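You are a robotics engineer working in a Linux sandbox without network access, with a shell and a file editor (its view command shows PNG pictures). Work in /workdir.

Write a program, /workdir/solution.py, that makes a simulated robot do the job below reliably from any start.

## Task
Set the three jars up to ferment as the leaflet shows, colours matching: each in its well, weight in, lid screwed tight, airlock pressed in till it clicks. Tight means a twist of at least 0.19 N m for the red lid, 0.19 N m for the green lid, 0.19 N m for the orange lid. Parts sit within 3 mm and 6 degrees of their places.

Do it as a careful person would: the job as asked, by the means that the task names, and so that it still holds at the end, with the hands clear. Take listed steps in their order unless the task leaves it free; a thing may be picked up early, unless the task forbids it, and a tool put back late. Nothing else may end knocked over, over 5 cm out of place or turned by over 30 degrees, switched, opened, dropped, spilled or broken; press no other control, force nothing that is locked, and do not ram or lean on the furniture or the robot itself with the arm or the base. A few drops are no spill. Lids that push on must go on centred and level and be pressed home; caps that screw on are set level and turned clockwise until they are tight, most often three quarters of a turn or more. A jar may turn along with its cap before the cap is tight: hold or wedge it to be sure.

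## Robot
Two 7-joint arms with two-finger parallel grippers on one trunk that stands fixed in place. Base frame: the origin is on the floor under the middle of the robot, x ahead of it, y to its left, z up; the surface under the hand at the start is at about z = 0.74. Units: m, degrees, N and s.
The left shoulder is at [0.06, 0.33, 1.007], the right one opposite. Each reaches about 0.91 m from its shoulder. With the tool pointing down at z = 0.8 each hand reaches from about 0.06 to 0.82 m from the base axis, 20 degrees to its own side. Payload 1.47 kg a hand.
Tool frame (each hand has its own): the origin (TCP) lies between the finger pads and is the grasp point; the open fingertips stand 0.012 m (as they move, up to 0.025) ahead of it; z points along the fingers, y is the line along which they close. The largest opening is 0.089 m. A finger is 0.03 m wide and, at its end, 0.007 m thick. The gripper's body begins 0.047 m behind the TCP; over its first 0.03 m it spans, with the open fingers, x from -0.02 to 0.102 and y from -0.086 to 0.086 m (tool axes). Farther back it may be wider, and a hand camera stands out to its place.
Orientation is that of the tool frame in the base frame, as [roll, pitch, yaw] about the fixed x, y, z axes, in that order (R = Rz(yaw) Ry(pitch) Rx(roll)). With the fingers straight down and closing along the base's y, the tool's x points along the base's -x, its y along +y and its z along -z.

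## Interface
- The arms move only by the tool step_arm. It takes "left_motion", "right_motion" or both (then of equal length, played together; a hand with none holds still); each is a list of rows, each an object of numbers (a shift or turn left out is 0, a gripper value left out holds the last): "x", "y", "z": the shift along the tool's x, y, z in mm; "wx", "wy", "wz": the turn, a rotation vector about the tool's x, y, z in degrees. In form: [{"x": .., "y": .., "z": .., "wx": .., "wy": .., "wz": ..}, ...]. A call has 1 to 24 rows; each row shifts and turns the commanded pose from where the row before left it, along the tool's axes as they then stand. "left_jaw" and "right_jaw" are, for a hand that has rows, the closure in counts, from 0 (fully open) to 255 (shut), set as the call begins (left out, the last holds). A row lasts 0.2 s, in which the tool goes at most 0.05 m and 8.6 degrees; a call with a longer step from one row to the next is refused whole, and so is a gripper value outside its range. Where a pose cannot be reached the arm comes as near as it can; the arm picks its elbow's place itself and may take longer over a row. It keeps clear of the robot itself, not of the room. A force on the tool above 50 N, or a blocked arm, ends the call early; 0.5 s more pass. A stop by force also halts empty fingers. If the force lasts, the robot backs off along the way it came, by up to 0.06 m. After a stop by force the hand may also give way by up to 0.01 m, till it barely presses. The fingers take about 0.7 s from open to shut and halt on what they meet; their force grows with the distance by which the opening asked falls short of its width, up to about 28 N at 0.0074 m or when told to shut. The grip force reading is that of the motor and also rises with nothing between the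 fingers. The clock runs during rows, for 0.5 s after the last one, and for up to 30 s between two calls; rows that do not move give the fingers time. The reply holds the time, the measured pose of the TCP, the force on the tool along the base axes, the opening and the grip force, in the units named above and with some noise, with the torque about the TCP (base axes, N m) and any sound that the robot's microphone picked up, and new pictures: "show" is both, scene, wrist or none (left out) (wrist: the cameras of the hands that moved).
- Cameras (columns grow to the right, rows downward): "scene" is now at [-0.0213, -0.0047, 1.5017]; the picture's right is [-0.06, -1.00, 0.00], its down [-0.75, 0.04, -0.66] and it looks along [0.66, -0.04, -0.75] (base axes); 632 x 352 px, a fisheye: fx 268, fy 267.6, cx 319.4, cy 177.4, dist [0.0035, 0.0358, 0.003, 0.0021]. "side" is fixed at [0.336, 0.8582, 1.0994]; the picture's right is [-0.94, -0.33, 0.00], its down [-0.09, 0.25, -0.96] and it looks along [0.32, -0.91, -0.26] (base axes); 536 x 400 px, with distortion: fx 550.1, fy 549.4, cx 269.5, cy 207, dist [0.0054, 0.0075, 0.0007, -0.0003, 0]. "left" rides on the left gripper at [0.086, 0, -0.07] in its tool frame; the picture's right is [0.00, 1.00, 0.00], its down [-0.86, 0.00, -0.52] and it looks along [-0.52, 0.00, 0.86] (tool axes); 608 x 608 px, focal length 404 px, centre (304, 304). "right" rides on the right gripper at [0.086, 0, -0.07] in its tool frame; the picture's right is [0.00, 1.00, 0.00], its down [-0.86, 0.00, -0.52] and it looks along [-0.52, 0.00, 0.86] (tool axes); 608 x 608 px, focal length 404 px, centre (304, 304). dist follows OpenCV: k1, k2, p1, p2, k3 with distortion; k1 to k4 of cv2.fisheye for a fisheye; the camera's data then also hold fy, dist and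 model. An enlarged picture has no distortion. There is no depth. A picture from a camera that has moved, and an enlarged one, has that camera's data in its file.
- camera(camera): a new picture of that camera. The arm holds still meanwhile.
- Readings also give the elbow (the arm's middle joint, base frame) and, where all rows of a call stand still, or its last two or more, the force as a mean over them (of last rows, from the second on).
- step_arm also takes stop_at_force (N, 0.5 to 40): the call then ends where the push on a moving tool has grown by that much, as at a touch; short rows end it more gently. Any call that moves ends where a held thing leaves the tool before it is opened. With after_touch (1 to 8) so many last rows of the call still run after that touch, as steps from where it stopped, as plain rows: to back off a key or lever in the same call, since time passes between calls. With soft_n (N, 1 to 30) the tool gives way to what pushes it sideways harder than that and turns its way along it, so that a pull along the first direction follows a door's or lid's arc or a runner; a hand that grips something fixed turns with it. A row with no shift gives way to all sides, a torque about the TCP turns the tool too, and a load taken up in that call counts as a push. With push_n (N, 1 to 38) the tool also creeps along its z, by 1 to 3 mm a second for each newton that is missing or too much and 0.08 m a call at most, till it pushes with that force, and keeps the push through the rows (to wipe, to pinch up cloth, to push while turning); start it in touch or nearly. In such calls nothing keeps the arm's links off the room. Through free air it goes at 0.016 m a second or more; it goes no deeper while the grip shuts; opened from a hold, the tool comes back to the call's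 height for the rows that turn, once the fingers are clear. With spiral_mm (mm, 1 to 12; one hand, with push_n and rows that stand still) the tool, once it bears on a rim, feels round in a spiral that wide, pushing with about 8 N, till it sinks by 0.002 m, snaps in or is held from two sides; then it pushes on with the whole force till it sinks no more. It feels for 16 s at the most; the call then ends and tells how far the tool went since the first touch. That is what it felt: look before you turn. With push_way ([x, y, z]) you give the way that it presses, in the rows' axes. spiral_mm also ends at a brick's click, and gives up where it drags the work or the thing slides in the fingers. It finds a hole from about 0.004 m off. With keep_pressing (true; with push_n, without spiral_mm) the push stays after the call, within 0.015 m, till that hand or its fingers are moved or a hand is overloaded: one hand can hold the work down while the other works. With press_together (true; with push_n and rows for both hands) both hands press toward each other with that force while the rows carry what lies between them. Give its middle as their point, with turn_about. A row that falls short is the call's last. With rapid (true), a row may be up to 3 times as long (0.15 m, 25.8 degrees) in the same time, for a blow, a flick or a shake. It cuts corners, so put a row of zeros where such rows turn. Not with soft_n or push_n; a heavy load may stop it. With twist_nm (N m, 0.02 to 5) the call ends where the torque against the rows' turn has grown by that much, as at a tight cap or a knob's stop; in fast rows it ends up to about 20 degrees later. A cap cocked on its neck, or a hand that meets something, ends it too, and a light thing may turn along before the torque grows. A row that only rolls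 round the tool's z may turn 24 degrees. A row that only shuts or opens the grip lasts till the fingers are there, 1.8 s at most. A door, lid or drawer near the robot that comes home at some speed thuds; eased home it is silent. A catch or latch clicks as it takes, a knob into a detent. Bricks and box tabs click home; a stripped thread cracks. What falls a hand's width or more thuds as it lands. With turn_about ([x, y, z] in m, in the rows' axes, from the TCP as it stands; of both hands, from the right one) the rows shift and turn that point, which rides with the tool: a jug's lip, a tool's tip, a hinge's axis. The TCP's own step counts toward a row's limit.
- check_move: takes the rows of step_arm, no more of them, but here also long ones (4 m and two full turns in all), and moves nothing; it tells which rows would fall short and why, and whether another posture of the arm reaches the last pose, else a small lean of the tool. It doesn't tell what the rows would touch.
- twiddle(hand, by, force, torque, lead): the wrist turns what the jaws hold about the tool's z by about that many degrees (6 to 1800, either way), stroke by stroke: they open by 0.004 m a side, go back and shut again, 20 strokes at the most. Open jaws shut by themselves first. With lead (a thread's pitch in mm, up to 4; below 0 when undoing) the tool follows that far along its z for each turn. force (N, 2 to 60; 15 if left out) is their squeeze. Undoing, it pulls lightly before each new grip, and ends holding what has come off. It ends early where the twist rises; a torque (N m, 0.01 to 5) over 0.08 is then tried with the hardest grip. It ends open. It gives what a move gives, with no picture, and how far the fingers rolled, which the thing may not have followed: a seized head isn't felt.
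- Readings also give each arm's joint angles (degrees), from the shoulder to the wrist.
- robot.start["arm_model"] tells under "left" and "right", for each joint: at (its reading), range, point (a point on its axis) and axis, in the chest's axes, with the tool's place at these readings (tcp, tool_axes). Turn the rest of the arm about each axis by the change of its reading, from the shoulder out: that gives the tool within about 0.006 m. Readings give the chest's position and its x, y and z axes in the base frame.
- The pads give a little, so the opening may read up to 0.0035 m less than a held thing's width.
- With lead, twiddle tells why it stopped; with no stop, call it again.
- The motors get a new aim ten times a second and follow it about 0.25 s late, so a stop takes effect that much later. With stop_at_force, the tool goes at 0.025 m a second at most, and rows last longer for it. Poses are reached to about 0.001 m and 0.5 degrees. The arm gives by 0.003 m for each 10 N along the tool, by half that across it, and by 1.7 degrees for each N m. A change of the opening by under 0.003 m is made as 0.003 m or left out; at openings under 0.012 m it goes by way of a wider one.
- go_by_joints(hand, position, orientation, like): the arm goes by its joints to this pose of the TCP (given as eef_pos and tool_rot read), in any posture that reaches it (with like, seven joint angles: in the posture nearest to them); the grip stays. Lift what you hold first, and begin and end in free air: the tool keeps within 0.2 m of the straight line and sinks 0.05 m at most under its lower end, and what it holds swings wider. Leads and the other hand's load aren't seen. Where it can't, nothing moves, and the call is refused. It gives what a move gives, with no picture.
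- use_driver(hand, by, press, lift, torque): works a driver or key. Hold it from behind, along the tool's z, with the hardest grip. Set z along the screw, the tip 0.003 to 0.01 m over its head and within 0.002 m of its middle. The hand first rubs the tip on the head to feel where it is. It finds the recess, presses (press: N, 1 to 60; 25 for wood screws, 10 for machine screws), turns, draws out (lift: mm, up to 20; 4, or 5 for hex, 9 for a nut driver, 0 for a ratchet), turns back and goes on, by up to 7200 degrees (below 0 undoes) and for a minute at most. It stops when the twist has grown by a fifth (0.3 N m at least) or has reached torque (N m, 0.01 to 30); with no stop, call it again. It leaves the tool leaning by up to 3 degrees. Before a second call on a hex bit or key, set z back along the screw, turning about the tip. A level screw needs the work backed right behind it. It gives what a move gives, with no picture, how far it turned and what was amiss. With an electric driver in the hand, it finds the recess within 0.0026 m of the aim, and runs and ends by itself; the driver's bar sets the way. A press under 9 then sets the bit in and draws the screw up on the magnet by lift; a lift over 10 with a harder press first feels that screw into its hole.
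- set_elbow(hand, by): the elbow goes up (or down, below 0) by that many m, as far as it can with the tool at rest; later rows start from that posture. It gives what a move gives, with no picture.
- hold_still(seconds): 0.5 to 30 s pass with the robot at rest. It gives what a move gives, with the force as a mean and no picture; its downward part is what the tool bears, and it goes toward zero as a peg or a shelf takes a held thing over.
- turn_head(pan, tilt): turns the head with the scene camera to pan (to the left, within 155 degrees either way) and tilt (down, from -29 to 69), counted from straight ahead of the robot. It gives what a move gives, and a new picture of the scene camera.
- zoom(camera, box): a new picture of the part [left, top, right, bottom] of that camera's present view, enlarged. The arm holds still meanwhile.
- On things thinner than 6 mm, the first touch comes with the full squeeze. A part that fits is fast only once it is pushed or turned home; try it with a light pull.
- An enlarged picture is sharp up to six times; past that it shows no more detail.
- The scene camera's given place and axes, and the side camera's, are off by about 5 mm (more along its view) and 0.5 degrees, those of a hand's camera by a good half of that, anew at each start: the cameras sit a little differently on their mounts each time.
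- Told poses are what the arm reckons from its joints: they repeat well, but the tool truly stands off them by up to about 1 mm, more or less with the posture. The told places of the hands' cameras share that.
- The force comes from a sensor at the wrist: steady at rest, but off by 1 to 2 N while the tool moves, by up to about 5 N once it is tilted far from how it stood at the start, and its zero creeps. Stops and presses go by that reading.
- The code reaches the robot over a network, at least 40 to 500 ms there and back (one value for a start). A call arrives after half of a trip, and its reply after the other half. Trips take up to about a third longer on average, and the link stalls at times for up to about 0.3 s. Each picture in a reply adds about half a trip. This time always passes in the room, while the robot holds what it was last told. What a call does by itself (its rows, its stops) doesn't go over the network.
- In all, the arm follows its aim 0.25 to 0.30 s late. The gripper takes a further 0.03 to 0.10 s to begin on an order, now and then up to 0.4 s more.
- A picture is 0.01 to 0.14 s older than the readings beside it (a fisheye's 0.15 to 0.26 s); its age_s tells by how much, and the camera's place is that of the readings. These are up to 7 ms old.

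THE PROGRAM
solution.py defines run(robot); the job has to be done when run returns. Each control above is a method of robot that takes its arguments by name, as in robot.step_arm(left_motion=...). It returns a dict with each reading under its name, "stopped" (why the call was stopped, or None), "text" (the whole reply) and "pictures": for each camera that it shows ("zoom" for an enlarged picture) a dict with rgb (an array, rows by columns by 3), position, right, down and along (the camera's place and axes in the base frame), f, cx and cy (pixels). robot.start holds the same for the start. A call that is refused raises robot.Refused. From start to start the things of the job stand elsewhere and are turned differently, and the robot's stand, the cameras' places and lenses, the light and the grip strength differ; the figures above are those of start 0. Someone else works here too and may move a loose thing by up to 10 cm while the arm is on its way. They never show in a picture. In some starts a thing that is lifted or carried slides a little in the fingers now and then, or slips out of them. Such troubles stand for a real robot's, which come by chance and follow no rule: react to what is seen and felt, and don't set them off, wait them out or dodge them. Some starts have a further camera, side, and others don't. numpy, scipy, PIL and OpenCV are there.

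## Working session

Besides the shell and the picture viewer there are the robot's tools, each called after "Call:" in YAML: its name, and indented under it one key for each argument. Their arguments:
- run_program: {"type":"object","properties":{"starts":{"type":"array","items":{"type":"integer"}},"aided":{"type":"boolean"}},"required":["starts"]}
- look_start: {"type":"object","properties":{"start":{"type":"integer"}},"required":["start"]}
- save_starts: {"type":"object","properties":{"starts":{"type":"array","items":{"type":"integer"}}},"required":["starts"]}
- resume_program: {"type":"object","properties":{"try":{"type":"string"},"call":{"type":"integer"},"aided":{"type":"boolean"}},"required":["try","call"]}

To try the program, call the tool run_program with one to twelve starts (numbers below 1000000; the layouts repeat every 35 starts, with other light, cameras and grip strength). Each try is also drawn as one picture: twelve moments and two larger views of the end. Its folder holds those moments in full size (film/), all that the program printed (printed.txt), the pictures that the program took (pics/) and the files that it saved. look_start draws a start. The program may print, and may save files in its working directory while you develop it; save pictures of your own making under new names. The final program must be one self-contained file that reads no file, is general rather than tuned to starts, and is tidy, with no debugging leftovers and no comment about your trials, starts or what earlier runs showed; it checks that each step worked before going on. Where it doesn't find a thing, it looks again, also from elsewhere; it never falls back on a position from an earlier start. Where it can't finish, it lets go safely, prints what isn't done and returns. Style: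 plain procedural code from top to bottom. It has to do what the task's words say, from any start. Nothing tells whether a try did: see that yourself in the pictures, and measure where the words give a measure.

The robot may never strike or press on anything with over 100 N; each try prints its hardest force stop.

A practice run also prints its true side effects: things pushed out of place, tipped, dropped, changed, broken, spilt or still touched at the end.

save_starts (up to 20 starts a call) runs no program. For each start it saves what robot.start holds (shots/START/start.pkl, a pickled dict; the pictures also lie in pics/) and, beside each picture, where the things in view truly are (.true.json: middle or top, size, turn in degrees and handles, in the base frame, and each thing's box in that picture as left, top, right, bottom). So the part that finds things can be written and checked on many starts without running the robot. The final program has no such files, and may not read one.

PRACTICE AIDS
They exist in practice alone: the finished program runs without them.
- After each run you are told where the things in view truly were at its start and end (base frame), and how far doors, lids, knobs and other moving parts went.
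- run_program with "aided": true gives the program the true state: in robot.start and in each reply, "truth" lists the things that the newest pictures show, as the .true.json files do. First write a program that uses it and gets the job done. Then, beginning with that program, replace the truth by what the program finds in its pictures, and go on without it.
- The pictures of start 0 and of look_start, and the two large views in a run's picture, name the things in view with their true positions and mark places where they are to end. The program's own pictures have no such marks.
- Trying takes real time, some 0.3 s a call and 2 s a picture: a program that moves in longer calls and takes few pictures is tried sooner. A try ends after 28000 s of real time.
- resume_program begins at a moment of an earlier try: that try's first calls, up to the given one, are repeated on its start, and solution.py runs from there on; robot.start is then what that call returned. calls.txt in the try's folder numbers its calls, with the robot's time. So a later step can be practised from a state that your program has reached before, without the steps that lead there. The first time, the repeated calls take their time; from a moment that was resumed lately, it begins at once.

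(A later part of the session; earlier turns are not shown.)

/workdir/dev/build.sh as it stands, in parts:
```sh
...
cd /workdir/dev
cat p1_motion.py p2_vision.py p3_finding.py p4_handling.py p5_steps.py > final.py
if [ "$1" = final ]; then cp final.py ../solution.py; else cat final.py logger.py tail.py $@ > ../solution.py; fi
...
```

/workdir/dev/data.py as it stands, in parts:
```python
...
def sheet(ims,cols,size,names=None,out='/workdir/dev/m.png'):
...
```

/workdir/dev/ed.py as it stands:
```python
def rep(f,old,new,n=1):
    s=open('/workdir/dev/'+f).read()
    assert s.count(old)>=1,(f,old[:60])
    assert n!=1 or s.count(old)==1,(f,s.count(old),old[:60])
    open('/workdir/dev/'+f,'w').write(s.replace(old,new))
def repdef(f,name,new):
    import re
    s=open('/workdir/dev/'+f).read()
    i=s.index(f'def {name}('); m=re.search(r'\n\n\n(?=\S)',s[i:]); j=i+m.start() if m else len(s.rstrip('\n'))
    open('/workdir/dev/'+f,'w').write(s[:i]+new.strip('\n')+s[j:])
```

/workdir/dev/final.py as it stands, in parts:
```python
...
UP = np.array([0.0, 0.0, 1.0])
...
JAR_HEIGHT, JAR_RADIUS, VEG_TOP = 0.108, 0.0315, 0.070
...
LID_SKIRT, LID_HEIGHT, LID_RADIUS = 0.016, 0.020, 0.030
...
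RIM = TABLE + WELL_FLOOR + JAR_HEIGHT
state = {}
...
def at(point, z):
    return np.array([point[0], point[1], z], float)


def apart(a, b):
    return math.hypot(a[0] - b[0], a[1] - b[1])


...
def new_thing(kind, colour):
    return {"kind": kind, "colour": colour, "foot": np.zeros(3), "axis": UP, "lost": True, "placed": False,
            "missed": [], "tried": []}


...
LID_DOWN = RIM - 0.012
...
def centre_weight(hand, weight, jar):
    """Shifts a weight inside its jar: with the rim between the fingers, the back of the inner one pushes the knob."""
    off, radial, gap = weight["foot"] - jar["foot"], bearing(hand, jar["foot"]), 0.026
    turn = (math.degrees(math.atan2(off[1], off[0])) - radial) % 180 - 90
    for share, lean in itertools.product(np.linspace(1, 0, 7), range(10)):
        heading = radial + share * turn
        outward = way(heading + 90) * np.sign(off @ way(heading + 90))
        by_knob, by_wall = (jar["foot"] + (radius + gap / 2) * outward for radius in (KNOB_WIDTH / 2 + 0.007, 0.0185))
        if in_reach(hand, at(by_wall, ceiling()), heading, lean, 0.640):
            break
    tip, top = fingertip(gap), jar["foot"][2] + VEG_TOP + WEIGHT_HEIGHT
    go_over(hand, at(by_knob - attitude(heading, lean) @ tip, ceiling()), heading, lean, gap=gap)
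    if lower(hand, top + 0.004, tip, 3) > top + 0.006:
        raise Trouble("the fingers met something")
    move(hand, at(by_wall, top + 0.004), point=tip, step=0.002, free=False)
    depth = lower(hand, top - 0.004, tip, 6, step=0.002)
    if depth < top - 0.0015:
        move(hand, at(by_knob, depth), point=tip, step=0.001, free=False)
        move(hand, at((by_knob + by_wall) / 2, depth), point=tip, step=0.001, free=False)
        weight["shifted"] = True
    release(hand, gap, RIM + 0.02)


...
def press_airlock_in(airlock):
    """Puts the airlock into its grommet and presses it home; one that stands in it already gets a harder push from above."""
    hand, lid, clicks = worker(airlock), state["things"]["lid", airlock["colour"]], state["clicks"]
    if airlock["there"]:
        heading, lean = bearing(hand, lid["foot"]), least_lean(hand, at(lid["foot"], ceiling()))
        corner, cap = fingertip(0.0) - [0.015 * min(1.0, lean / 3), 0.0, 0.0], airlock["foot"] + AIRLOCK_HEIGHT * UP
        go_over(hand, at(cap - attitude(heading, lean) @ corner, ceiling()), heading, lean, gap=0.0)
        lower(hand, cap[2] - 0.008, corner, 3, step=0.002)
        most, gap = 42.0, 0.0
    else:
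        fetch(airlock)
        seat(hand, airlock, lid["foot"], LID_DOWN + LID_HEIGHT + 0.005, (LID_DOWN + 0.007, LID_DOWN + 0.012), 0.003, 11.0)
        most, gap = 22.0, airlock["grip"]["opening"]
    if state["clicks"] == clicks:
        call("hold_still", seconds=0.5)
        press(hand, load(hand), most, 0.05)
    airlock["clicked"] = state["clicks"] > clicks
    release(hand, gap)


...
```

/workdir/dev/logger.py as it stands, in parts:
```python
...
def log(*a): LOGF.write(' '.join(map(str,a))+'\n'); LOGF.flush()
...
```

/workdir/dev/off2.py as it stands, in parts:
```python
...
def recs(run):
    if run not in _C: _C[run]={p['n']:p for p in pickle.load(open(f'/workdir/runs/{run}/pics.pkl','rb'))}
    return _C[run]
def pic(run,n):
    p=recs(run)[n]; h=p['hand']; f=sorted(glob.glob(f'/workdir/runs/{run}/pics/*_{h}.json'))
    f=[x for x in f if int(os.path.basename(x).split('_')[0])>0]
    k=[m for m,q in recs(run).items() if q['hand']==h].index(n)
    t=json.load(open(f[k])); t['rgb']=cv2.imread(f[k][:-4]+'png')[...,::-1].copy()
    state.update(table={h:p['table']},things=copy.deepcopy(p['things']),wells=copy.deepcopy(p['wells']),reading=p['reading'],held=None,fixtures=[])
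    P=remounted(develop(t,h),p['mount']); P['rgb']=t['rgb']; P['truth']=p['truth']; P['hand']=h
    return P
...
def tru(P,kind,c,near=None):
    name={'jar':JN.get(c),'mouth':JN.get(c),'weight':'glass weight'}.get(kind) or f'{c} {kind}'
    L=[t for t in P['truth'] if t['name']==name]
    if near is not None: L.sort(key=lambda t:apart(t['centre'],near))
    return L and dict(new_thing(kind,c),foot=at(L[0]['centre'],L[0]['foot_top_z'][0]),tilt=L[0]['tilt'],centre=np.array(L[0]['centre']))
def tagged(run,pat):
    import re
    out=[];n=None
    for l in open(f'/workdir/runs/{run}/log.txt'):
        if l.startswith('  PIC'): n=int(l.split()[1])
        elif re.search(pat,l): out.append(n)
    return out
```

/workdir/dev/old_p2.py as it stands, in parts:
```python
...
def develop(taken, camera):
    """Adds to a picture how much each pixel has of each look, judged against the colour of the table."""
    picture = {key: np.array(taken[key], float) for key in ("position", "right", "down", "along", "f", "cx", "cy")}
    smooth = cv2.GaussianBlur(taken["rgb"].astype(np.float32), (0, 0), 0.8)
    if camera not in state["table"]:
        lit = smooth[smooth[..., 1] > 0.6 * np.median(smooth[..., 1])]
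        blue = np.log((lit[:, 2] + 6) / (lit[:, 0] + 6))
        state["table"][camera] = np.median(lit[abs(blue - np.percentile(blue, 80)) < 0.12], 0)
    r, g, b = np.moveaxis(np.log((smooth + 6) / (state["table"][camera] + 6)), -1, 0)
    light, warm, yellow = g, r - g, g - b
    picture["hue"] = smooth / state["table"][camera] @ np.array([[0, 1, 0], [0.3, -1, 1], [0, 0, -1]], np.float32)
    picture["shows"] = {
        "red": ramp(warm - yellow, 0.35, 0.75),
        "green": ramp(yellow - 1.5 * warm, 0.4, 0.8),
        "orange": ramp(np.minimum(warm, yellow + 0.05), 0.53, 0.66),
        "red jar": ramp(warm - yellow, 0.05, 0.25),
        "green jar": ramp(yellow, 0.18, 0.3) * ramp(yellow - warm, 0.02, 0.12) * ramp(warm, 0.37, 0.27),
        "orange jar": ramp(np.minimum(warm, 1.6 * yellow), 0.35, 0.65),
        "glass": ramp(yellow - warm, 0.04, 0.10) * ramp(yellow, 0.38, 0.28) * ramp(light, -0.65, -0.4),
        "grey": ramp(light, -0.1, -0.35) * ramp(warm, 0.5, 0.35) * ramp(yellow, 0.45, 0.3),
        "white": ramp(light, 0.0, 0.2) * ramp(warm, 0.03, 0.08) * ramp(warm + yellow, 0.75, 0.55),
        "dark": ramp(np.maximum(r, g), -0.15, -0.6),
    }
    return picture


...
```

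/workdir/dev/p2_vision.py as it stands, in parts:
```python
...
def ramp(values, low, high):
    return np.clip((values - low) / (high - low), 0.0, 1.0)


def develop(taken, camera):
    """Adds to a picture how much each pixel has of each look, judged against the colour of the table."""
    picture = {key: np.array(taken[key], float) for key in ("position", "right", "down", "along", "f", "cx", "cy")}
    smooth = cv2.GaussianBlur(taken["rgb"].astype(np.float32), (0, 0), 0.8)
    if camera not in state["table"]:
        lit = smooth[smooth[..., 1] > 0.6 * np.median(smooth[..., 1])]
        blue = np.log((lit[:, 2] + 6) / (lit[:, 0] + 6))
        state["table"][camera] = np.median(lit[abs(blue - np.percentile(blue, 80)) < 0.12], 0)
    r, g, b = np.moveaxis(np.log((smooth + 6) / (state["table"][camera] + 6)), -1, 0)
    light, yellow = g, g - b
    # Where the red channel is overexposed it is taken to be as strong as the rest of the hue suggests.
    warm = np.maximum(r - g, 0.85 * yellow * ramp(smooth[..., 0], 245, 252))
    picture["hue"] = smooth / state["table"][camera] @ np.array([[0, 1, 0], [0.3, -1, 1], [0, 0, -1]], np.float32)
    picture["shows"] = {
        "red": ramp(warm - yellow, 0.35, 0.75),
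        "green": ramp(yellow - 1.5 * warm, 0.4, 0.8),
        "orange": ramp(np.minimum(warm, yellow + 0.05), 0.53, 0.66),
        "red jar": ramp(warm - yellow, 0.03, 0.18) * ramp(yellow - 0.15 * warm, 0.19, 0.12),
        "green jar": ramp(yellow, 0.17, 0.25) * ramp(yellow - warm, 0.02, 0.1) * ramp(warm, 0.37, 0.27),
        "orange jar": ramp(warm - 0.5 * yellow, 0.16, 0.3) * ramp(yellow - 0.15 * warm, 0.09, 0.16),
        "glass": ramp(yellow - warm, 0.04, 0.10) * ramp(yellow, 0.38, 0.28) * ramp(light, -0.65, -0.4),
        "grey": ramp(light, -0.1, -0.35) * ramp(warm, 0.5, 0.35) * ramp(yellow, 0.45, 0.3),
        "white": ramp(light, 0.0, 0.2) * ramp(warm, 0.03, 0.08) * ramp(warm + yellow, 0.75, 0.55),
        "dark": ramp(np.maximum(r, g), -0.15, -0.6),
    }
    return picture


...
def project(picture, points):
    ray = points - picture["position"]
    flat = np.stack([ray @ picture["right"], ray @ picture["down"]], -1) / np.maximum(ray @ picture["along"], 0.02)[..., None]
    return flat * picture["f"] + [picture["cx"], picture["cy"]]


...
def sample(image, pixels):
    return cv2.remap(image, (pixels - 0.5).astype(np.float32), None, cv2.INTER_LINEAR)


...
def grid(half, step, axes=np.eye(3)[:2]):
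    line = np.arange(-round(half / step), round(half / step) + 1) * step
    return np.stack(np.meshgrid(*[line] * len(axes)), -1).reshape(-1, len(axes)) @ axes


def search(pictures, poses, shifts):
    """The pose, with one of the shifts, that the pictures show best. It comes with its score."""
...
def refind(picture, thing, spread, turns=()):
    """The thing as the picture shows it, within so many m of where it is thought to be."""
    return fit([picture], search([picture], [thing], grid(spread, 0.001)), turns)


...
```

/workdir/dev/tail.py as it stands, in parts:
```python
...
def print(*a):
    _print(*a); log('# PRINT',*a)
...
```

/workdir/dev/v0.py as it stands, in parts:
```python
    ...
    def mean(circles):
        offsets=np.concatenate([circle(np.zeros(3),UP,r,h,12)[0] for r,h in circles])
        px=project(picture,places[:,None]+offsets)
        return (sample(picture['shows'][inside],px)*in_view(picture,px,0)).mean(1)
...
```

Call:
run_program:
  starts: [48,49,50,53,89,35,40,43,12,77]
  aided: true

```text
start 48: the program ran to its end; ended at 1056 s after 637 calls; force stops 0; side effects: none; picture: runs/026_start48/film.png
truly, at the start (base frame, m): jar board middle [0.698, -0.043, 0.754], turned -87.0 degrees; beet jar middle [0.85, 0.201, 0.794], turned -87.0 degrees; glass weight middle [0.591, 0.315, 0.751], turned -92.0 degrees; bean jar middle [0.666, 0.41, 0.794], turned -122.0 degrees; glass weight middle [0.663, 0.224, 0.751], turned -117.0 degrees; carrot jar middle [0.751, 0.198, 0.794], turned -84.0 degrees; glass weight middle [0.525, 0.172, 0.751], turned -100.0 degrees; red lid middle [0.564, -0.423, 0.75], turned -98.0 degrees; red airlock middle [0.716, -0.398, 0.793], turned -104.0 degrees; green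 lid middle [0.489, -0.292, 0.75], turned -68.0 degrees; green airlock middle [0.7, -0.466, 0.793], turned -104.0 degrees; orange lid middle [0.575, -0.195, 0.75], turned -114.0 degrees; orange airlock middle [0.733, -0.33, 0.793], turned -104.0 degrees
truly, at the end (base frame, m): jar board middle [0.699, -0.043, 0.754], turned -87.0 degrees; beet jar middle [0.694, 0.063, 0.802], turned -101.0 degrees; glass weight middle [0.694, 0.063, 0.829], turned -120.0 degrees; bean jar middle [0.699, -0.044, 0.802], turned -173.0 degrees; glass weight middle [0.698, -0.043, 0.829], turned -159.0 degrees; carrot jar middle [0.703, -0.147, 0.802], turned -108.0 degrees; glass weight middle [0.702, -0.144, 0.829], turned -112.0 degrees; red lid middle [0.694, 0.063, 0.854], turned -98.0 degrees; red airlock middle [0.694, 0.063, 0.89], turned -132.0 degrees; green lid middle [0.699, -0.044, 0.854], turned -107.0 degrees; green airlock middle [0.626, -0.155, 0.756], turned 6.0 degrees; orange lid middle [0.703, -0.147, 0.854], turned -126.0 degrees; orange airlock middle [0.733, -0.33, 0.793], turned -104.0 degrees; airlock stand middle [0.716, -0.398, 0.754], turned -104.0 degrees
The orange weight: it slipped out of the fingers.
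The green lid: it slipped out of the fingers.
The green airlock: it slipped out of the fingers.
The green airlock: the fingers met something.
The green airlock: the fingers met something.
The green airlock: the fingers met something.
The green airlock: its lid is not seen on the jar.
The green airlock: the fingers met something.
The green airlock: the fingers met something.
The green airlock: the fingers met something.
Stopping: the green airlock could not be placed.
Not done: the green airlock is not pressed in; the orange airlock is not pressed in.
calls 637 t 1055.6 real 1217 cpu 44

start 49: the program ran to its end; ended at 1288 s after 666 calls; force stops 0; side effects: none; picture: runs/026_start49/film.png
truly, at the start (base frame, m): jar board middle [0.705, -0.047, 0.754], turned -87.0 degrees; beet jar middle [0.82, 0.27, 0.794], turned -88.0 degrees; glass weight middle [0.706, 0.366, 0.751], turned -117.0 degrees; bean jar middle [0.817, 0.402, 0.794], turned -80.0 degrees; glass weight middle [0.603, 0.279, 0.751], turned -64.0 degrees; carrot jar middle [0.7, 0.229, 0.794], turned -123.0 degrees; glass weight middle [0.507, 0.117, 0.751], turned -88.0 degrees; red lid middle [0.448, -0.343, 0.75], turned -69.0 degrees; red airlock middle [0.725, -0.341, 0.793], turned -83.0 degrees; green lid middle [0.578, -0.346, 0.75], turned -126.0 degrees; green airlock middle [0.733, -0.411, 0.793], turned -83.0 degrees; orange lid middle [0.55, -0.195, 0.75], turned -98.0 degrees; orange airlock middle [0.717, -0.272, 0.793], turned -83.0 degrees; airlock stand middle [0.725, -0.341, 0.754], turned -83.0 degrees
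truly, at the end (base frame, m): jar board middle [0.707, -0.047, 0.754], turned -87.0 degrees; beet jar middle [0.702, 0.059, 0.802], turned -115.0 degrees; glass weight middle [0.702, 0.06, 0.829], turned -144.0 degrees; bean jar middle [0.707, -0.048, 0.802], turned 88.0 degrees; glass weight middle [0.707, -0.049, 0.829], turned -123.0 degrees; carrot jar middle [0.713, -0.151, 0.802], turned -153.0 degrees; glass weight middle [0.714, -0.151, 0.829], turned -128.0 degrees; red lid middle [0.702, 0.059, 0.854], turned -88.0 degrees; red airlock middle [0.702, 0.059, 0.89], turned 7.0 degrees; green lid middle [0.707, -0.048, 0.854], turned -148.0 degrees; green airlock middle [0.707, -0.048, 0.89], turned -168.0 degrees; orange lid middle [0.713, -0.151, 0.854], turned -146.0 degrees; orange airlock middle [0.717, -0.272, 0.793], turned -83.0 degrees
The green jar: it slipped out of the fingers.
The green weight: it slipped out of the fingers.
The red lid: it slipped out of the fingers.
The green airlock: it slipped out of the fingers.
The green airlock: its lid is not seen on the jar.
The green airlock: its lid is not seen on the jar.
The green airlock: its lid is not seen on the jar.
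The green airlock: its lid is not seen on the jar.
The green airlock: its lid is not seen on the jar.
The green airlock: its lid is not seen on the jar.
The green airlock: its lid is not seen on the jar.
Stopping: the green airlock could not be placed.
Not done: the green airlock is not pressed in; the orange airlock is not pressed in.
calls 666 t 1288.1 real 1437 cpu 41

start 50: the program ran to its end; ended at 1019 s after 558 calls; force stops 0; side effects: none; picture: runs/026_start50/film.png
truly, at the start (base frame, m): jar board middle [0.721, -0.048, 0.754], turned -90.0 degrees; beet jar middle [0.846, 0.23, 0.794], turned -86.0 degrees; glass weight middle [0.503, 0.299, 0.751], turned -84.0 degrees; bean jar middle [0.695, 0.322, 0.794], turned -63.0 degrees; glass weight middle [0.481, 0.183, 0.751], turned -116.0 degrees; carrot jar middle [0.724, 0.187, 0.794], turned -117.0 degrees; glass weight middle [0.613, 0.057, 0.751], turned -108.0 degrees; red lid middle [0.457, -0.339, 0.75], turned -63.0 degrees; red airlock middle [0.741, -0.402, 0.793], turned -99.0 degrees; green lid middle [0.64, -0.374, 0.75], turned -62.0 degrees; green airlock middle [0.73, -0.471, 0.793], turned -99.0 degrees; orange lid middle [0.557, -0.268, 0.75], turned -99.0 degrees; orange airlock middle [0.752, -0.333, 0.793], turned -99.0 degrees
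truly, at the end (base frame, m): jar board middle [0.721, -0.048, 0.754], turned -90.0 degrees; beet jar middle [0.721, 0.058, 0.802], turned -118.0 degrees; glass weight middle [0.72, 0.059, 0.829], turned -121.0 degrees; bean jar middle [0.722, -0.049, 0.802], turned -116.0 degrees; glass weight middle [0.723, -0.153, 0.829], turned -146.0 degrees; carrot jar middle [0.722, -0.153, 0.802], turned -135.0 degrees; glass weight middle [0.721, -0.049, 0.829], turned 72.0 degrees; red lid middle [0.721, 0.058, 0.854], turned -160.0 degrees; red airlock middle [0.741, -0.402, 0.793], turned -99.0 degrees; green lid middle [0.722, -0.049, 0.854], turned 107.0 degrees; green airlock middle [0.73, -0.471, 0.793], turned -99.0 degrees; orange lid middle [0.557, -0.268, 0.75], turned -99.0 degrees; orange airlock middle [0.752, -0.333, 0.793], turned -99.0 degrees
The red weight: it slipped out of the fingers.
The red lid: it slipped out of the fingers.
The red lid: it slipped out of the fingers.
The red lid: there is no good grip on it.
The green lid: its jar is not seen in its well.
The green lid: its jar is not seen in its well.
The green lid: its jar is not seen in its well.
The green lid: its jar is not seen in its well.
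The green lid: its jar is not seen in its well.
The green lid: its jar is not seen in its well.
The green lid: its jar is not seen in its well.
The green lid: its jar is not seen in its well.
Stopping: the green lid could not be placed.
Not done: the green lid is not screwed tight; the orange lid is not screwed tight; the red airlock is not pressed in; the green airlock is not pressed in; the orange airlock is not pressed in.
calls 558 t 1019.1 real 1135 cpu 52

start 53: the program ran to its end; ended at 655 s after 371 calls; force stops 0; side effects: none; picture: runs/026_start53/film.png
truly, at the start (base frame, m): jar board middle [0.695, -0.047, 0.754], turned -87.0 degrees; beet jar middle [0.825, 0.282, 0.794], turned -43.0 degrees; glass weight middle [0.445, 0.209, 0.751], turned -103.0 degrees; bean jar middle [0.675, 0.307, 0.794], turned -111.0 degrees; glass weight middle [0.521, 0.255, 0.751], turned -101.0 degrees; carrot jar middle [0.651, 0.205, 0.794], turned -97.0 degrees; glass weight middle [0.582, 0.092, 0.751], turned -75.0 degrees; red lid middle [0.613, -0.483, 0.75], turned -70.0 degrees; red airlock middle [0.725, -0.382, 0.793], turned -100.0 degrees; green lid middle [0.52, -0.345, 0.75], turned -70.0 degrees; green airlock middle [0.712, -0.451, 0.793], turned -100.0 degrees; orange lid middle [0.481, -0.147, 0.75], turned -113.0 degrees; orange airlock middle [0.737, -0.313, 0.793], turned -100.0 degrees; airlock stand middle [0.725, -0.382, 0.754], turned -100.0 degrees
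truly, at the end (base frame, m): jar board middle [0.695, -0.046, 0.754], turned -87.0 degrees; beet jar middle [0.689, 0.06, 0.802], turned -69.0 degrees; glass weight middle [0.7, -0.151, 0.829], turned -148.0 degrees; bean jar middle [0.694, -0.046, 0.802], turned -149.0 degrees; glass weight middle [0.69, 0.059, 0.829], turned -104.0 degrees; carrot jar middle [0.7, -0.151, 0.802], turned -164.0 degrees; glass weight middle [0.693, -0.046, 0.829], turned 135.0 degrees; red lid middle [0.689, 0.06, 0.854], turned -66.0 degrees; red airlock middle [0.725, -0.382, 0.793], turned -100.0 degrees; green lid middle [0.694, -0.046, 0.854], turned -98.0 degrees; green airlock middle [0.712, -0.451, 0.793], turned -100.0 degrees; orange lid middle [0.481, -0.147, 0.75], turned -113.0 degrees; orange airlock middle [0.737, -0.313, 0.793], turned -100.0 degrees; airlock stand middle [0.725, -0.382, 0.754], turned -100.0 degrees
The red weight: it slipped out of the fingers.
The green lid: it slipped out of the fingers.
The green lid: its jar is not seen in its well.
The green lid: its jar is not seen in its well.
The green lid: its jar is not seen in its well.
The green lid: its jar is not seen in its well.
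The green lid: its jar is not seen in its well.
The green lid: its jar is not seen in its well.
The green lid: its jar is not seen in its well.
Stopping: the green lid could not be placed.
Not done: the green lid is not screwed tight; the orange lid is not screwed tight; the red airlock is not pressed in; the green airlock is not pressed in; the orange airlock is not pressed in.
calls 371 t 654.7 real 754 cpu 27

start 89: the program ran to its end; ended at 612 s after 385 calls; force stops 0; side effects: none; picture: runs/026_start89/film.png
truly, at the start (base frame, m): jar board middle [0.71, -0.042, 0.754], turned -95.0 degrees; beet jar middle [0.801, 0.32, 0.794], turned -90.0 degrees; glass weight middle [0.523, 0.316, 0.751], turned -59.0 degrees; bean jar middle [0.631, 0.394, 0.794], turned -85.0 degrees; glass weight middle [0.463, 0.106, 0.751], turned -112.0 degrees; carrot jar middle [0.705, 0.197, 0.794], turned -92.0 degrees; glass weight middle [0.474, 0.025, 0.751], turned -60.0 degrees; red lid middle [0.599, -0.426, 0.75], turned -111.0 degrees; red airlock middle [0.714, -0.36, 0.793], turned -97.0 degrees; green lid middle [0.528, -0.24, 0.75], turned -121.0 degrees; green airlock middle [0.706, -0.429, 0.793], turned -97.0 degrees; orange lid middle [0.617, -0.267, 0.75], turned -90.0 degrees; orange airlock middle [0.722, -0.29, 0.793], turned -97.0 degrees
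truly, at the end (base frame, m): jar board middle [0.71, -0.042, 0.754], turned -95.0 degrees; beet jar middle [0.719, 0.063, 0.802], turned -117.0 degrees; glass weight middle [0.718, 0.062, 0.829], turned -88.0 degrees; bean jar middle [0.71, -0.042, 0.802], turned -128.0 degrees; glass weight middle [0.71, -0.042, 0.829], turned -112.0 degrees; carrot jar middle [0.7, -0.147, 0.802], turned -114.0 degrees; glass weight middle [0.701, -0.147, 0.829], turned -89.0 degrees; red lid middle [0.719, 0.063, 0.854], turned -115.0 degrees; red airlock middle [0.714, -0.36, 0.793], turned -97.0 degrees; green lid middle [0.71, -0.042, 0.854], turned -165.0 degrees; green airlock middle [0.706, -0.429, 0.793], turned -97.0 degrees; orange lid middle [0.617, -0.267, 0.75], turned -90.0 degrees; orange airlock middle [0.722, -0.29, 0.793], turned -97.0 degrees
The green weight: it slipped out of the fingers.
The green lid: its jar is not seen in its well.
The green lid: its jar is not seen in its well.
The green lid: its jar is not seen in its well.
The green lid: its jar is not seen in its well.
The green lid: its jar is not seen in its well.
The green lid: its jar is not seen in its well.
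The green lid: its jar is not seen in its well.
The green lid: its jar is not seen in its well.
Stopping: the green lid could not be placed.
Not done: the green lid is not screwed tight; the orange lid is not screwed tight; the red airlock is not pressed in; the green airlock is not pressed in; the orange airlock is not pressed in.
calls 385 t 612.3 real 728 cpu 26

start 35: the program ran to its end; ended at 663 s after 377 calls; force stops 0; side effects: none; picture: runs/026_start35/film.png
truly, at the start (base frame, m): jar board middle [0.707, -0.058, 0.754], turned -89.0 degrees; beet jar middle [0.832, 0.262, 0.794], turned -63.0 degrees; glass weight middle [0.442, 0.254, 0.751], turned -113.0 degrees; bean jar middle [0.73, 0.337, 0.794], turned -79.0 degrees; glass weight middle [0.607, 0.23, 0.751], turned -97.0 degrees; carrot jar middle [0.687, 0.216, 0.794], turned -112.0 degrees; glass weight middle [0.607, 0.058, 0.751], turned -79.0 degrees; red lid middle [0.565, -0.458, 0.75], turned -86.0 degrees; red airlock middle [0.758, -0.377, 0.793], turned -107.0 degrees; green lid middle [0.577, -0.336, 0.75], turned -72.0 degrees; green airlock middle [0.737, -0.443, 0.793], turned -107.0 degrees; orange lid middle [0.564, -0.219, 0.75], turned -87.0 degrees; orange airlock middle [0.779, -0.31, 0.793], turned -107.0 degrees
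truly, at the end (base frame, m): jar board middle [0.707, -0.058, 0.754], turned -89.0 degrees; beet jar middle [0.707, 0.047, 0.802], turned -36.0 degrees; glass weight middle [0.708, -0.057, 0.829], turned -157.0 degrees; bean jar middle [0.708, -0.057, 0.802], turned -117.0 degrees; glass weight middle [0.707, 0.046, 0.829], turned -111.0 degrees; carrot jar middle [0.71, -0.162, 0.802], turned -133.0 degrees; glass weight middle [0.71, -0.161, 0.829], turned 115.0 degrees; red lid middle [0.707, 0.047, 0.854], turned -88.0 degrees; red airlock middle [0.758, -0.377, 0.793], turned -107.0 degrees; green lid middle [0.708, -0.057, 0.854], turned -99.0 degrees; green airlock middle [0.737, -0.443, 0.793], turned -107.0 degrees; orange lid middle [0.564, -0.219, 0.75], turned -87.0 degrees; orange airlock middle [0.779, -0.31, 0.793], turned -107.0 degrees
The red jar: it slipped out of the fingers.
The orange weight: it slipped out of the fingers.
The green lid: its jar is not seen in its well.
The green lid: its jar is not seen in its well.
The green lid: its jar is not seen in its well.
The green lid: its jar is not seen in its well.
The green lid: its jar is not seen in its well.
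The green lid: its jar is not seen in its well.
The green lid: its jar is not seen in its well.
The green lid: its jar is not seen in its well.
Stopping: the green lid could not be placed.
Not done: the green lid is not screwed tight; the orange lid is not screwed tight; the red airlock is not pressed in; the green airlock is not pressed in; the orange airlock is not pressed in.
calls 377 t 662.9 real 764 cpu 26

start 40: the program ran to its end; ended at 481 s after 292 calls; force stops 0; side effects: none; picture: runs/026_start40/film.png
truly, at the start (base frame, m): jar board middle [0.685, -0.05, 0.754], turned -90.0 degrees; beet jar middle [0.866, 0.218, 0.794], turned -49.0 degrees; glass weight middle [0.617, 0.293, 0.751], turned -126.0 degrees; bean jar middle [0.714, 0.328, 0.794], turned -86.0 degrees; glass weight middle [0.487, 0.106, 0.751], turned -115.0 degrees; carrot jar middle [0.676, 0.186, 0.794], turned -93.0 degrees; glass weight middle [0.562, 0.088, 0.751], turned -120.0 degrees; red lid middle [0.593, -0.463, 0.75], turned -108.0 degrees; red airlock middle [0.756, -0.336, 0.793], turned -90.0 degrees; green lid middle [0.539, -0.335, 0.75], turned -77.0 degrees; green airlock middle [0.757, -0.406, 0.793], turned -90.0 degrees; orange lid middle [0.667, -0.298, 0.75], turned -102.0 degrees; orange airlock middle [0.756, -0.266, 0.793], turned -90.0 degrees
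truly, at the end (base frame, m): jar board middle [0.685, -0.05, 0.754], turned -90.0 degrees; beet jar middle [0.866, 0.218, 0.794], turned -49.0 degrees; glass weight middle [0.617, 0.293, 0.751], turned -126.0 degrees; bean jar middle [0.312, 0.315, 0.772], turned -27.0 degrees; glass weight middle [0.487, 0.106, 0.751], turned -115.0 degrees; carrot jar middle [0.684, -0.155, 0.802], turned -116.0 degrees; glass weight middle [0.562, 0.088, 0.751], turned -120.0 degrees; red lid middle [0.593, -0.463, 0.75], turned -108.0 degrees; red airlock middle [0.756, -0.336, 0.793], turned -90.0 degrees; green lid middle [0.539, -0.335, 0.75], turned -77.0 degrees; green airlock middle [0.757, -0.406, 0.793], turned -90.0 degrees; orange lid middle [0.667, -0.298, 0.75], turned -102.0 degrees; orange airlock middle [0.756, -0.266, 0.793], turned -90.0 degrees
The green jar: it slipped out of the fingers.
The green jar: it is nowhere to be seen.
The green jar: it is nowhere to be seen.
The green jar: it is nowhere to be seen.
The green jar: it is nowhere to be seen.
The green jar: it is nowhere to be seen.
The green jar: it is nowhere to be seen.
The green jar: it is nowhere to be seen.
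Stopping: the green jar could not be placed.
Not done: the green jar is not in its well; the red jar is not in its well; the red weight is not in its jar; the green weight is not in its jar; the orange weight is not in its jar; the red lid is not screwed tight; the green lid is not screwed tight; the orange lid is not screwed tight; the red airlock is not pressed in; the green airlock is not pressed in; the orange airlock is not pressed in.
calls 292 t 481.0 real 543 cpu 40

start 43: the program ran to its end; ended at 772 s after 504 calls; force stops 0; side effects: none; picture: runs/026_start43/film.png
truly, at the start (base frame, m): jar board middle [0.701, -0.048, 0.754], turned -89.0 degrees; beet jar middle [0.817, 0.167, 0.794], turned -74.0 degrees; glass weight middle [0.467, 0.237, 0.751], turned -91.0 degrees; bean jar middle [0.831, 0.31, 0.794], turned -57.0 degrees; glass weight middle [0.539, 0.262, 0.751], turned -72.0 degrees; carrot jar middle [0.673, 0.223, 0.794], turned -98.0 degrees; glass weight middle [0.589, 0.184, 0.751], turned -58.0 degrees; red lid middle [0.455, -0.345, 0.75], turned -128.0 degrees; red airlock middle [0.694, -0.401, 0.793], turned -100.0 degrees; green lid middle [0.556, -0.377, 0.75], turned -77.0 degrees; green airlock middle [0.682, -0.47, 0.793], turned -100.0 degrees; orange lid middle [0.597, -0.135, 0.75], turned -118.0 degrees; orange airlock middle [0.707, -0.332, 0.793], turned -100.0 degrees
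truly, at the end (base frame, m): jar board middle [0.702, -0.047, 0.754], turned -89.0 degrees; beet jar middle [0.7, 0.058, 0.802], turned -75.0 degrees; glass weight middle [0.704, -0.152, 0.829], turned -139.0 degrees; bean jar middle [0.701, -0.048, 0.802], turned -99.0 degrees; glass weight middle [0.7, 0.058, 0.829], turned -95.0 degrees; carrot jar middle [0.704, -0.152, 0.802], turned -130.0 degrees; glass weight middle [0.701, -0.047, 0.829], turned -95.0 degrees; red lid middle [0.7, 0.058, 0.854], turned -149.0 degrees; red airlock middle [0.694, -0.401, 0.793], turned -100.0 degrees; green lid middle [0.701, -0.048, 0.854], turned -123.0 degrees; green airlock middle [0.682, -0.47, 0.793], turned -100.0 degrees; orange lid middle [0.597, -0.135, 0.75], turned -118.0 degrees; orange airlock middle [0.707, -0.332, 0.793], turned -100.0 degrees; airlock stand middle [0.694, -0.401, 0.754], turned -100.0 degrees
The orange jar: it does not go into its place.
The red jar: it slipped out of the fingers.
The green weight: it slipped out of the fingers.
The green lid: its jar is not seen in its well.
The green lid: its jar is not seen in its well.
The green lid: its jar is not seen in its well.
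The green lid: its jar is not seen in its well.
The green lid: its jar is not seen in its well.
The green lid: its jar is not seen in its well.
The green lid: its jar is not seen in its well.
The green lid: its jar is not seen in its well.
Stopping: the green lid could not be placed.
Not done: the green lid is not screwed tight; the orange lid is not screwed tight; the red airlock is not pressed in; the green airlock is not pressed in; the orange airlock is not pressed in.
calls 504 t 771.8 real 908 cpu 35

start 12: the program ran to its end; ended at 286 s after 181 calls; force stops 0; side effects: none; picture: runs/026_start12/film.png
truly, at the start (base frame, m): jar board middle [0.685, -0.05, 0.754], turned -90.0 degrees; beet jar middle [0.876, 0.27, 0.794], turned -47.0 degrees; glass weight middle [0.675, 0.242, 0.751], turned -74.0 degrees; bean jar middle [0.637, 0.409, 0.794], turned -114.0 degrees; glass weight middle [0.501, 0.239, 0.751], turned -85.0 degrees; carrot jar middle [0.827, 0.108, 0.794], turned -68.0 degrees; glass weight middle [0.503, 0.097, 0.751], turned -80.0 degrees; red lid middle [0.645, -0.493, 0.75], turned -92.0 degrees; red airlock middle [0.74, -0.364, 0.793], turned -80.0 degrees; green lid middle [0.607, -0.379, 0.75], turned -53.0 degrees; green airlock middle [0.752, -0.433, 0.793], turned -80.0 degrees; orange lid middle [0.521, -0.201, 0.75], turned -65.0 degrees; orange airlock middle [0.728, -0.295, 0.793], turned -80.0 degrees
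truly, at the end (base frame, m): jar board middle [0.685, -0.05, 0.754], turned -90.0 degrees; beet jar middle [0.936, 0.213, 0.772], turned -106.0 degrees; glass weight middle [0.675, 0.242, 0.751], turned -74.0 degrees; bean jar middle [0.684, -0.05, 0.802], turned -160.0 degrees; glass weight middle [0.501, 0.239, 0.751], turned -85.0 degrees; carrot jar middle [0.685, -0.156, 0.802], turned -91.0 degrees; glass weight middle [0.503, 0.097, 0.751], turned -80.0 degrees; red lid middle [0.645, -0.493, 0.75], turned -92.0 degrees; red airlock middle [0.74, -0.364, 0.793], turned -80.0 degrees; green lid middle [0.607, -0.379, 0.75], turned -53.0 degrees; green airlock middle [0.752, -0.433, 0.793], turned -80.0 degrees; orange lid middle [0.521, -0.201, 0.75], turned -65.0 degrees; orange airlock middle [0.728, -0.295, 0.793], turned -80.0 degrees
The red jar: it slipped out of the fingers.
The red jar: it is out of reach.
The red jar: it is out of reach.
The red jar: it is out of reach.
The red jar: it is out of reach.
The red jar: it is out of reach.
The red jar: it is out of reach.
The red jar: it is out of reach.
Stopping: the red jar could not be placed.
Not done: the red jar is not in its well; the red weight is not in its jar; the green weight is not in its jar; the orange weight is not in its jar; the red lid is not screwed tight; the green lid is not screwed tight; the orange lid is not screwed tight; the red airlock is not pressed in; the green airlock is not pressed in; the orange airlock is not pressed in.
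calls 181 t 285.8 real 314 cpu 18

start 77: the program ran to its end; ended at 1065 s after 627 calls; force stops 0; side effects: none; picture: runs/026_start77/film.png
truly, at the start (base frame, m): jar board middle [0.685, -0.05, 0.754], turned -90.0 degrees; beet jar middle [0.854, 0.179, 0.794], turned -82.0 degrees; glass weight middle [0.543, 0.327, 0.751], turned -86.0 degrees; bean jar middle [0.789, 0.372, 0.794], turned -88.0 degrees; glass weight middle [0.49, 0.206, 0.751], turned -54.0 degrees; carrot jar middle [0.66, 0.201, 0.794], turned -82.0 degrees; glass weight middle [0.554, 0.015, 0.751], turned -50.0 degrees; red lid middle [0.562, -0.454, 0.75], turned -98.0 degrees; red airlock middle [0.727, -0.398, 0.793], turned -95.0 degrees; green lid middle [0.549, -0.354, 0.75], turned -67.0 degrees; green airlock middle [0.721, -0.468, 0.793], turned -95.0 degrees; orange lid middle [0.51, -0.226, 0.75], turned -111.0 degrees; orange airlock middle [0.734, -0.329, 0.793], turned -95.0 degrees; airlock stand middle [0.727, -0.398, 0.754], turned -95.0 degrees
truly, at the end (base frame, m): jar board middle [0.686, -0.049, 0.754], turned -90.0 degrees; beet jar middle [0.686, 0.056, 0.802], turned -90.0 degrees; glass weight middle [0.688, 0.058, 0.829], turned -71.0 degrees; bean jar middle [0.686, -0.049, 0.802], turned -122.0 degrees; glass weight middle [0.687, -0.049, 0.829], turned -65.0 degrees; carrot jar middle [0.686, -0.154, 0.802], turned -117.0 degrees; glass weight middle [0.688, -0.153, 0.829], turned -107.0 degrees; red lid middle [0.686, 0.056, 0.854], turned -81.0 degrees; red airlock middle [0.686, 0.056, 0.89], turned -4.0 degrees; green lid middle [0.686, -0.049, 0.854], turned -83.0 degrees; green airlock middle [0.686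, -0.049, 0.891], turned -147.0 degrees; orange lid middle [0.686, -0.154, 0.854], turned -138.0 degrees; orange airlock middle [0.734, -0.329, 0.793], turned -95.0 degrees; airlock stand middle [0.727, -0.398, 0.754], turned -95.0 degrees
The red weight: it is no longer there.
The red weight: it slipped out of the fingers.
The green weight: it slipped out of the fingers.
The green lid: its jar is not seen in its well.
The green lid: its jar is not seen in its well.
The orange lid: it slipped out of the fingers.
The green airlock: it slipped out of the fingers.
The green airlock: its lid is not seen on the jar.
The green airlock: its lid is not seen on the jar.
The green airlock: its lid is not seen on the jar.
The green airlock: its lid is not seen on the jar.
The green airlock: its lid is not seen on the jar.
The green airlock: its lid is not seen on the jar.
The green airlock: its lid is not seen on the jar.
Stopping: the green airlock could not be placed.
Not done: the green airlock is not pressed in; the orange airlock is not pressed in.
calls 627 t 1064.9 real 1227 cpu 40
```

```bash
cd /workdir/dev; python3 - <<'E'
from ed import *
rep('p2_vision.py','''    light, yellow = g, g - b
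''','''    light, warm, yellow = g, r - g, g - b
''')
rep('p2_vision.py','''    warm = np.maximum(r - g, 0.85 * yellow * ramp(smooth[..., 0], 245, 252))
''','''    warm = warm + np.maximum(0.85 * yellow - warm, 0) * ramp(smooth[..., 0], 245, 252)
''')
E
cat > reg.py <<'E'
# regression: scores of things at their true places in the recorded look pictures, with the light scaled
from off2 import *
from multiprocessing import Pool
import re
GAINS=[float(g) for g in sys.argv[1].split(',')]
def looks(run):
    n=None
    for l in open(f'/workdir/runs/{run}/log.txt'):
        if l.startswith('  PIC'): n=int(l.split()[1])
        m=re.match(r'# LOOK (\w+) (\w+) (\w+)',l) or re.match(r'# locate \w+ (True) (\w+) (\w+)',l)
        if m: yield n,m.groups()
def one(run):
    out=collections.defaultdict(list)
    for n,(a,b,c) in looks(run):
        P0=pic(run,n); h=P0['hand']; tab=state['table'][h]
        for gain in GAINS:
            state['table'][h]=tab*gain; P=develop(dict(P0,rgb=np.clip(P0['rgb']*gain,0,255)),h)
            def put(k,*v): out[k,gain].append((*v,f'{run}:{n}'))
            if a=='True':
                t=tru(P0,c,b,state['things'][c,b]['foot'])
                if t and t['tilt']<2: p=refind(P,t,0.006); put(f'loose {c} {b if c!="weight" else ""}',p['score'],p['support'])
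                continue
            j=tru(P0,'jar',c); lid=tru(P0,'lid',c); al=tru(P0,'airlock',c)
            if not j or abs(j['foot'][2]-0.748)>0.002: continue
            on=lid and apart(lid['foot'],j['foot'])<0.005
            if not on:
                p=refind(P,dict(j,kind='mouth'),0.01); put('mouth '+c,p['score'],p['support'])
                w=tru(P0,'weight',c,j['foot']); p=refind(P,dict(new_thing('weight',c),foot=j['foot']+VEG_TOP*UP),0.008)
                put(('weight in ' if w and apart(w['foot'],j['foot'])<0.01 else 'NO weight in ')+c,p['score'],p['support'])
                put('NO lid '+c,search([P],[dict(new_thing('lid',c),foot=at(j['foot'],z)) for z in (LID_DOWN,RIM)],grid(0.025,0.001))['score'],0)
            else:
                hole=sample(P['shows'][c],project(P,lid['foot']+LID_HEIGHT*UP+grid(0.006,0.001))[None]).mean()
                if al and apart(al['foot'],j['foot'])<0.005: put('airlock in '+c,hole,0)
                else: p=refind(P,lid,0.01); put('lid on '+c,p['score'],p['support']); put('NO airlock '+c,hole,0)
    return out
runs=[r for r in sorted(os.listdir('/workdir/runs')) if any(r.startswith(a) for a in sys.argv[2:])]
with Pool(2) as p: O=p.map(one,runs)
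for key in sorted({k for o in O for k in o}):
    v=[x for o in O for x in o.get(key,[])]; s=np.array([x[:2] for x in v]); w=s[:,0].argmax() if key[0].startswith('NO') else s[:,0].argmin()
    print(f'{key[0]:22s} x{key[1]} n{len(v):3d} score {s[w,0]:.2f} med {np.median(s[:,0]):.2f} sup {s[:,1].min():.2f} med {np.median(s[:,1]):.2f} {v[w][2]}')
E
time python3 reg.py 1 021 026
```

```text
NO airlock green       x1.0 n 27 score 0.01 med 0.00 sup 0.00 med 0.00 026_start49:569
NO airlock orange      x1.0 n 15 score 0.00 med 0.00 sup 0.00 med 0.00 026_start49:497
NO airlock red         x1.0 n 23 score 0.00 med 0.00 sup 0.00 med 0.00 026_start48:461
NO lid green           x1.0 n 66 score 0.16 med 0.10 sup 0.00 med 0.00 021_start42:120
NO lid orange          x1.0 n 60 score 0.17 med 0.07 sup 0.00 med 0.00 021_start41:157
NO lid red             x1.0 n 74 score 0.20 med 0.13 sup 0.00 med 0.00 021_start47:160
NO weight in green     x1.0 n 34 score 0.56 med 0.09 sup 0.00 med 0.29 026_start53:139
NO weight in orange    x1.0 n 33 score 0.00 med 0.00 sup 0.00 med 0.00 026_start35:169
NO weight in red       x1.0 n 39 score 0.00 med 0.00 sup 0.00 med 0.00 026_start77:101
airlock in green       x1.0 n  9 score 1.00 med 1.00 sup 0.00 med 0.00 021_start36:552
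airlock in orange      x1.0 n  9 score 0.72 med 1.00 sup 0.00 med 0.00 021_start39:587
airlock in red         x1.0 n 15 score 1.00 med 1.00 sup 0.00 med 0.00 021_start36:492
lid on green           x1.0 n 27 score 0.83 med 0.86 sup 0.83 med 1.00 021_start42:329
lid on orange          x1.0 n 15 score 0.76 med 0.83 sup 0.88 med 1.00 021_start39:409
lid on red             x1.0 n 23 score 0.81 med 0.85 sup 0.88 med 1.00 021_start36:451
loose airlock green    x1.0 n  9 score 0.68 med 0.82 sup 1.00 med 1.00 021_start42:441
loose airlock orange   x1.0 n  6 score 0.67 med 0.73 sup 0.91 med 0.97 021_start42:497
loose airlock red      x1.0 n  9 score 0.64 med 0.77 sup 0.98 med 1.00 021_start42:404
loose jar green        x1.0 n 18 score 0.69 med 0.76 sup 0.42 med 0.56 026_start12:73
loose jar orange       x1.0 n 18 score 0.72 med 0.78 sup 0.44 med 0.66 021_start46:27
loose jar red          x1.0 n 18 score 0.61 med 0.75 sup 0.49 med 0.72 026_start35:99
loose lid green        x1.0 n 16 score 0.81 med 0.91 sup 0.84 med 0.86 026_start50:455
loose lid orange       x1.0 n 10 score 0.74 med 0.83 sup 0.76 med 0.86 021_start39:341
loose lid red          x1.0 n 16 score 0.80 med 0.89 sup 0.84 med 0.86 026_start50:388
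loose weight           x1.0 n 67 score 0.84 med 0.89 sup 0.91 med 1.00 021_start36:159
mouth green            x1.0 n 66 score 0.61 med 0.68 sup 0.61 med 0.97 026_start77:182
mouth orange           x1.0 n 60 score 0.53 med 0.59 sup 0.96 med 1.00 026_start77:47
mouth red              x1.0 n 74 score 0.63 med 0.69 sup 0.97 med 1.00 026_start43:207
weight in green        x1.0 n 32 score 0.88 med 0.93 sup 0.86 med 0.96 026_start48:160
weight in orange       x1.0 n 27 score 0.94 med 0.95 sup 0.96 med 0.99 026_start49:423
weight in red          x1.0 n 35 score 0.91 med 0.94 sup 0.93 med 1.00 026_start77:251
real	0m13.821s
user	0m25.770s
sys	0m0.861s
```

```bash
cd /workdir/dev; python3 reg.py 1.3 021 026 015 | awk '{print}' | cut -c1-100; cat > t28.py <<'E'
from off2 import *
ims=[]
for a in sys.argv[2:]:
    run,n=a.split(':'); P=pic(run,int(n)); ims.append(P['rgb'])
for a in sys.argv[2:]:
    run,n=a.split(':'); P=pic(run,int(n)); ims.append(np.repeat((P['shows'][sys.argv[1]]*255).astype(np.uint8)[...,None],3,2))
sheet(ims,len(sys.argv)-2,450)
E
python3 t28.py glass 026_start53:139 026_start77:182 026_start48:160
```

```text
NO airlock green       x1.3 n 35 score 0.01 med 0.00 sup 0.00 med 0.00 026_start49:569
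NO airlock orange      x1.3 n 24 score 0.00 med 0.00 sup 0.00 med 0.00 026_start49:497
NO airlock red         x1.3 n 31 score 0.00 med 0.00 sup 0.00 med 0.00 026_start48:461
NO lid green           x1.3 n 91 score 0.16 med 0.10 sup 0.00 med 0.00 021_start42:120
NO lid orange          x1.3 n 97 score 0.18 med 0.07 sup 0.00 med 0.00 021_start41:157
NO lid red             x1.3 n 98 score 0.20 med 0.13 sup 0.00 med 0.00 021_start47:160
NO weight in green     x1.3 n 48 score 0.59 med 0.08 sup 0.00 med 0.26 015_start0:132
NO weight in orange    x1.3 n 46 score 0.00 med 0.00 sup 0.00 med 0.00 026_start35:169
NO weight in red       x1.3 n 52 score 0.00 med 0.00 sup 0.00 med 0.00 026_start77:101
airlock in green       x1.3 n 15 score 1.00 med 1.00 sup 0.00 med 0.00 015_start10:580
airlock in orange      x1.3 n 14 score 1.00 med 1.00 sup 0.00 med 0.00 021_start46:561
airlock in red         x1.3 n 21 score 1.00 med 1.00 sup 0.00 med 0.00 015_start10:509
lid on green           x1.3 n 35 score 0.79 med 0.86 sup 0.83 med 1.00 015_start17:369
lid on orange          x1.3 n 24 score 0.72 med 0.83 sup 0.86 med 1.00 015_start9:412
lid on red             x1.3 n 31 score 0.82 med 0.86 sup 0.88 med 1.00 021_start36:451
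loose airlock green    x1.3 n 13 score 0.68 med 0.81 sup 1.00 med 1.00 021_start42:441
loose airlock orange   x1.3 n 11 score 0.44 med 0.72 sup 0.77 med 0.97 015_start17:602
loose airlock red      x1.3 n 13 score 0.64 med 0.76 sup 0.98 med 1.00 021_start42:404
loose jar green        x1.3 n 26 score 0.62 med 0.77 sup 0.42 med 0.57 015_start9:64
loose jar orange       x1.3 n 25 score 0.62 med 0.78 sup 0.42 med 0.66 015_start9:40
loose jar red          x1.3 n 25 score 0.61 med 0.76 sup 0.49 med 0.70 026_start35:99
loose lid green        x1.3 n 21 score 0.81 med 0.91 sup 0.84 med 0.86 026_start50:455
loose lid orange       x1.3 n 14 score 0.67 med 0.83 sup 0.52 med 0.86 015_start9:348
loose lid red          x1.3 n 21 score 0.75 med 0.89 sup 0.84 med 0.86 015_start9:187
loose weight           x1.3 n 92 score 0.33 med 0.88 sup 0.49 med 0.99 026_start89:113
mouth green            x1.3 n 91 score 0.61 med 0.68 sup 0.64 med 0.99 026_start77:182
mouth orange           x1.3 n 97 score 0.51 med 0.58 sup 0.96 med 1.00 026_start77:47
mouth red              x1.3 n 98 score 0.63 med 0.69 sup 0.96 med 1.00 026_start43:207
weight in green        x1.3 n 43 score 0.68 med 0.92 sup 0.54 med 0.96 021_start38:143
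weight in orange       x1.3 n 51 score 0.71 med 0.95 sup 0.93 med 0.99 026_start77:414
weight in red          x1.3 n 46 score 0.72 med 0.94 sup 0.91 med 1.00 021_start38:119
```

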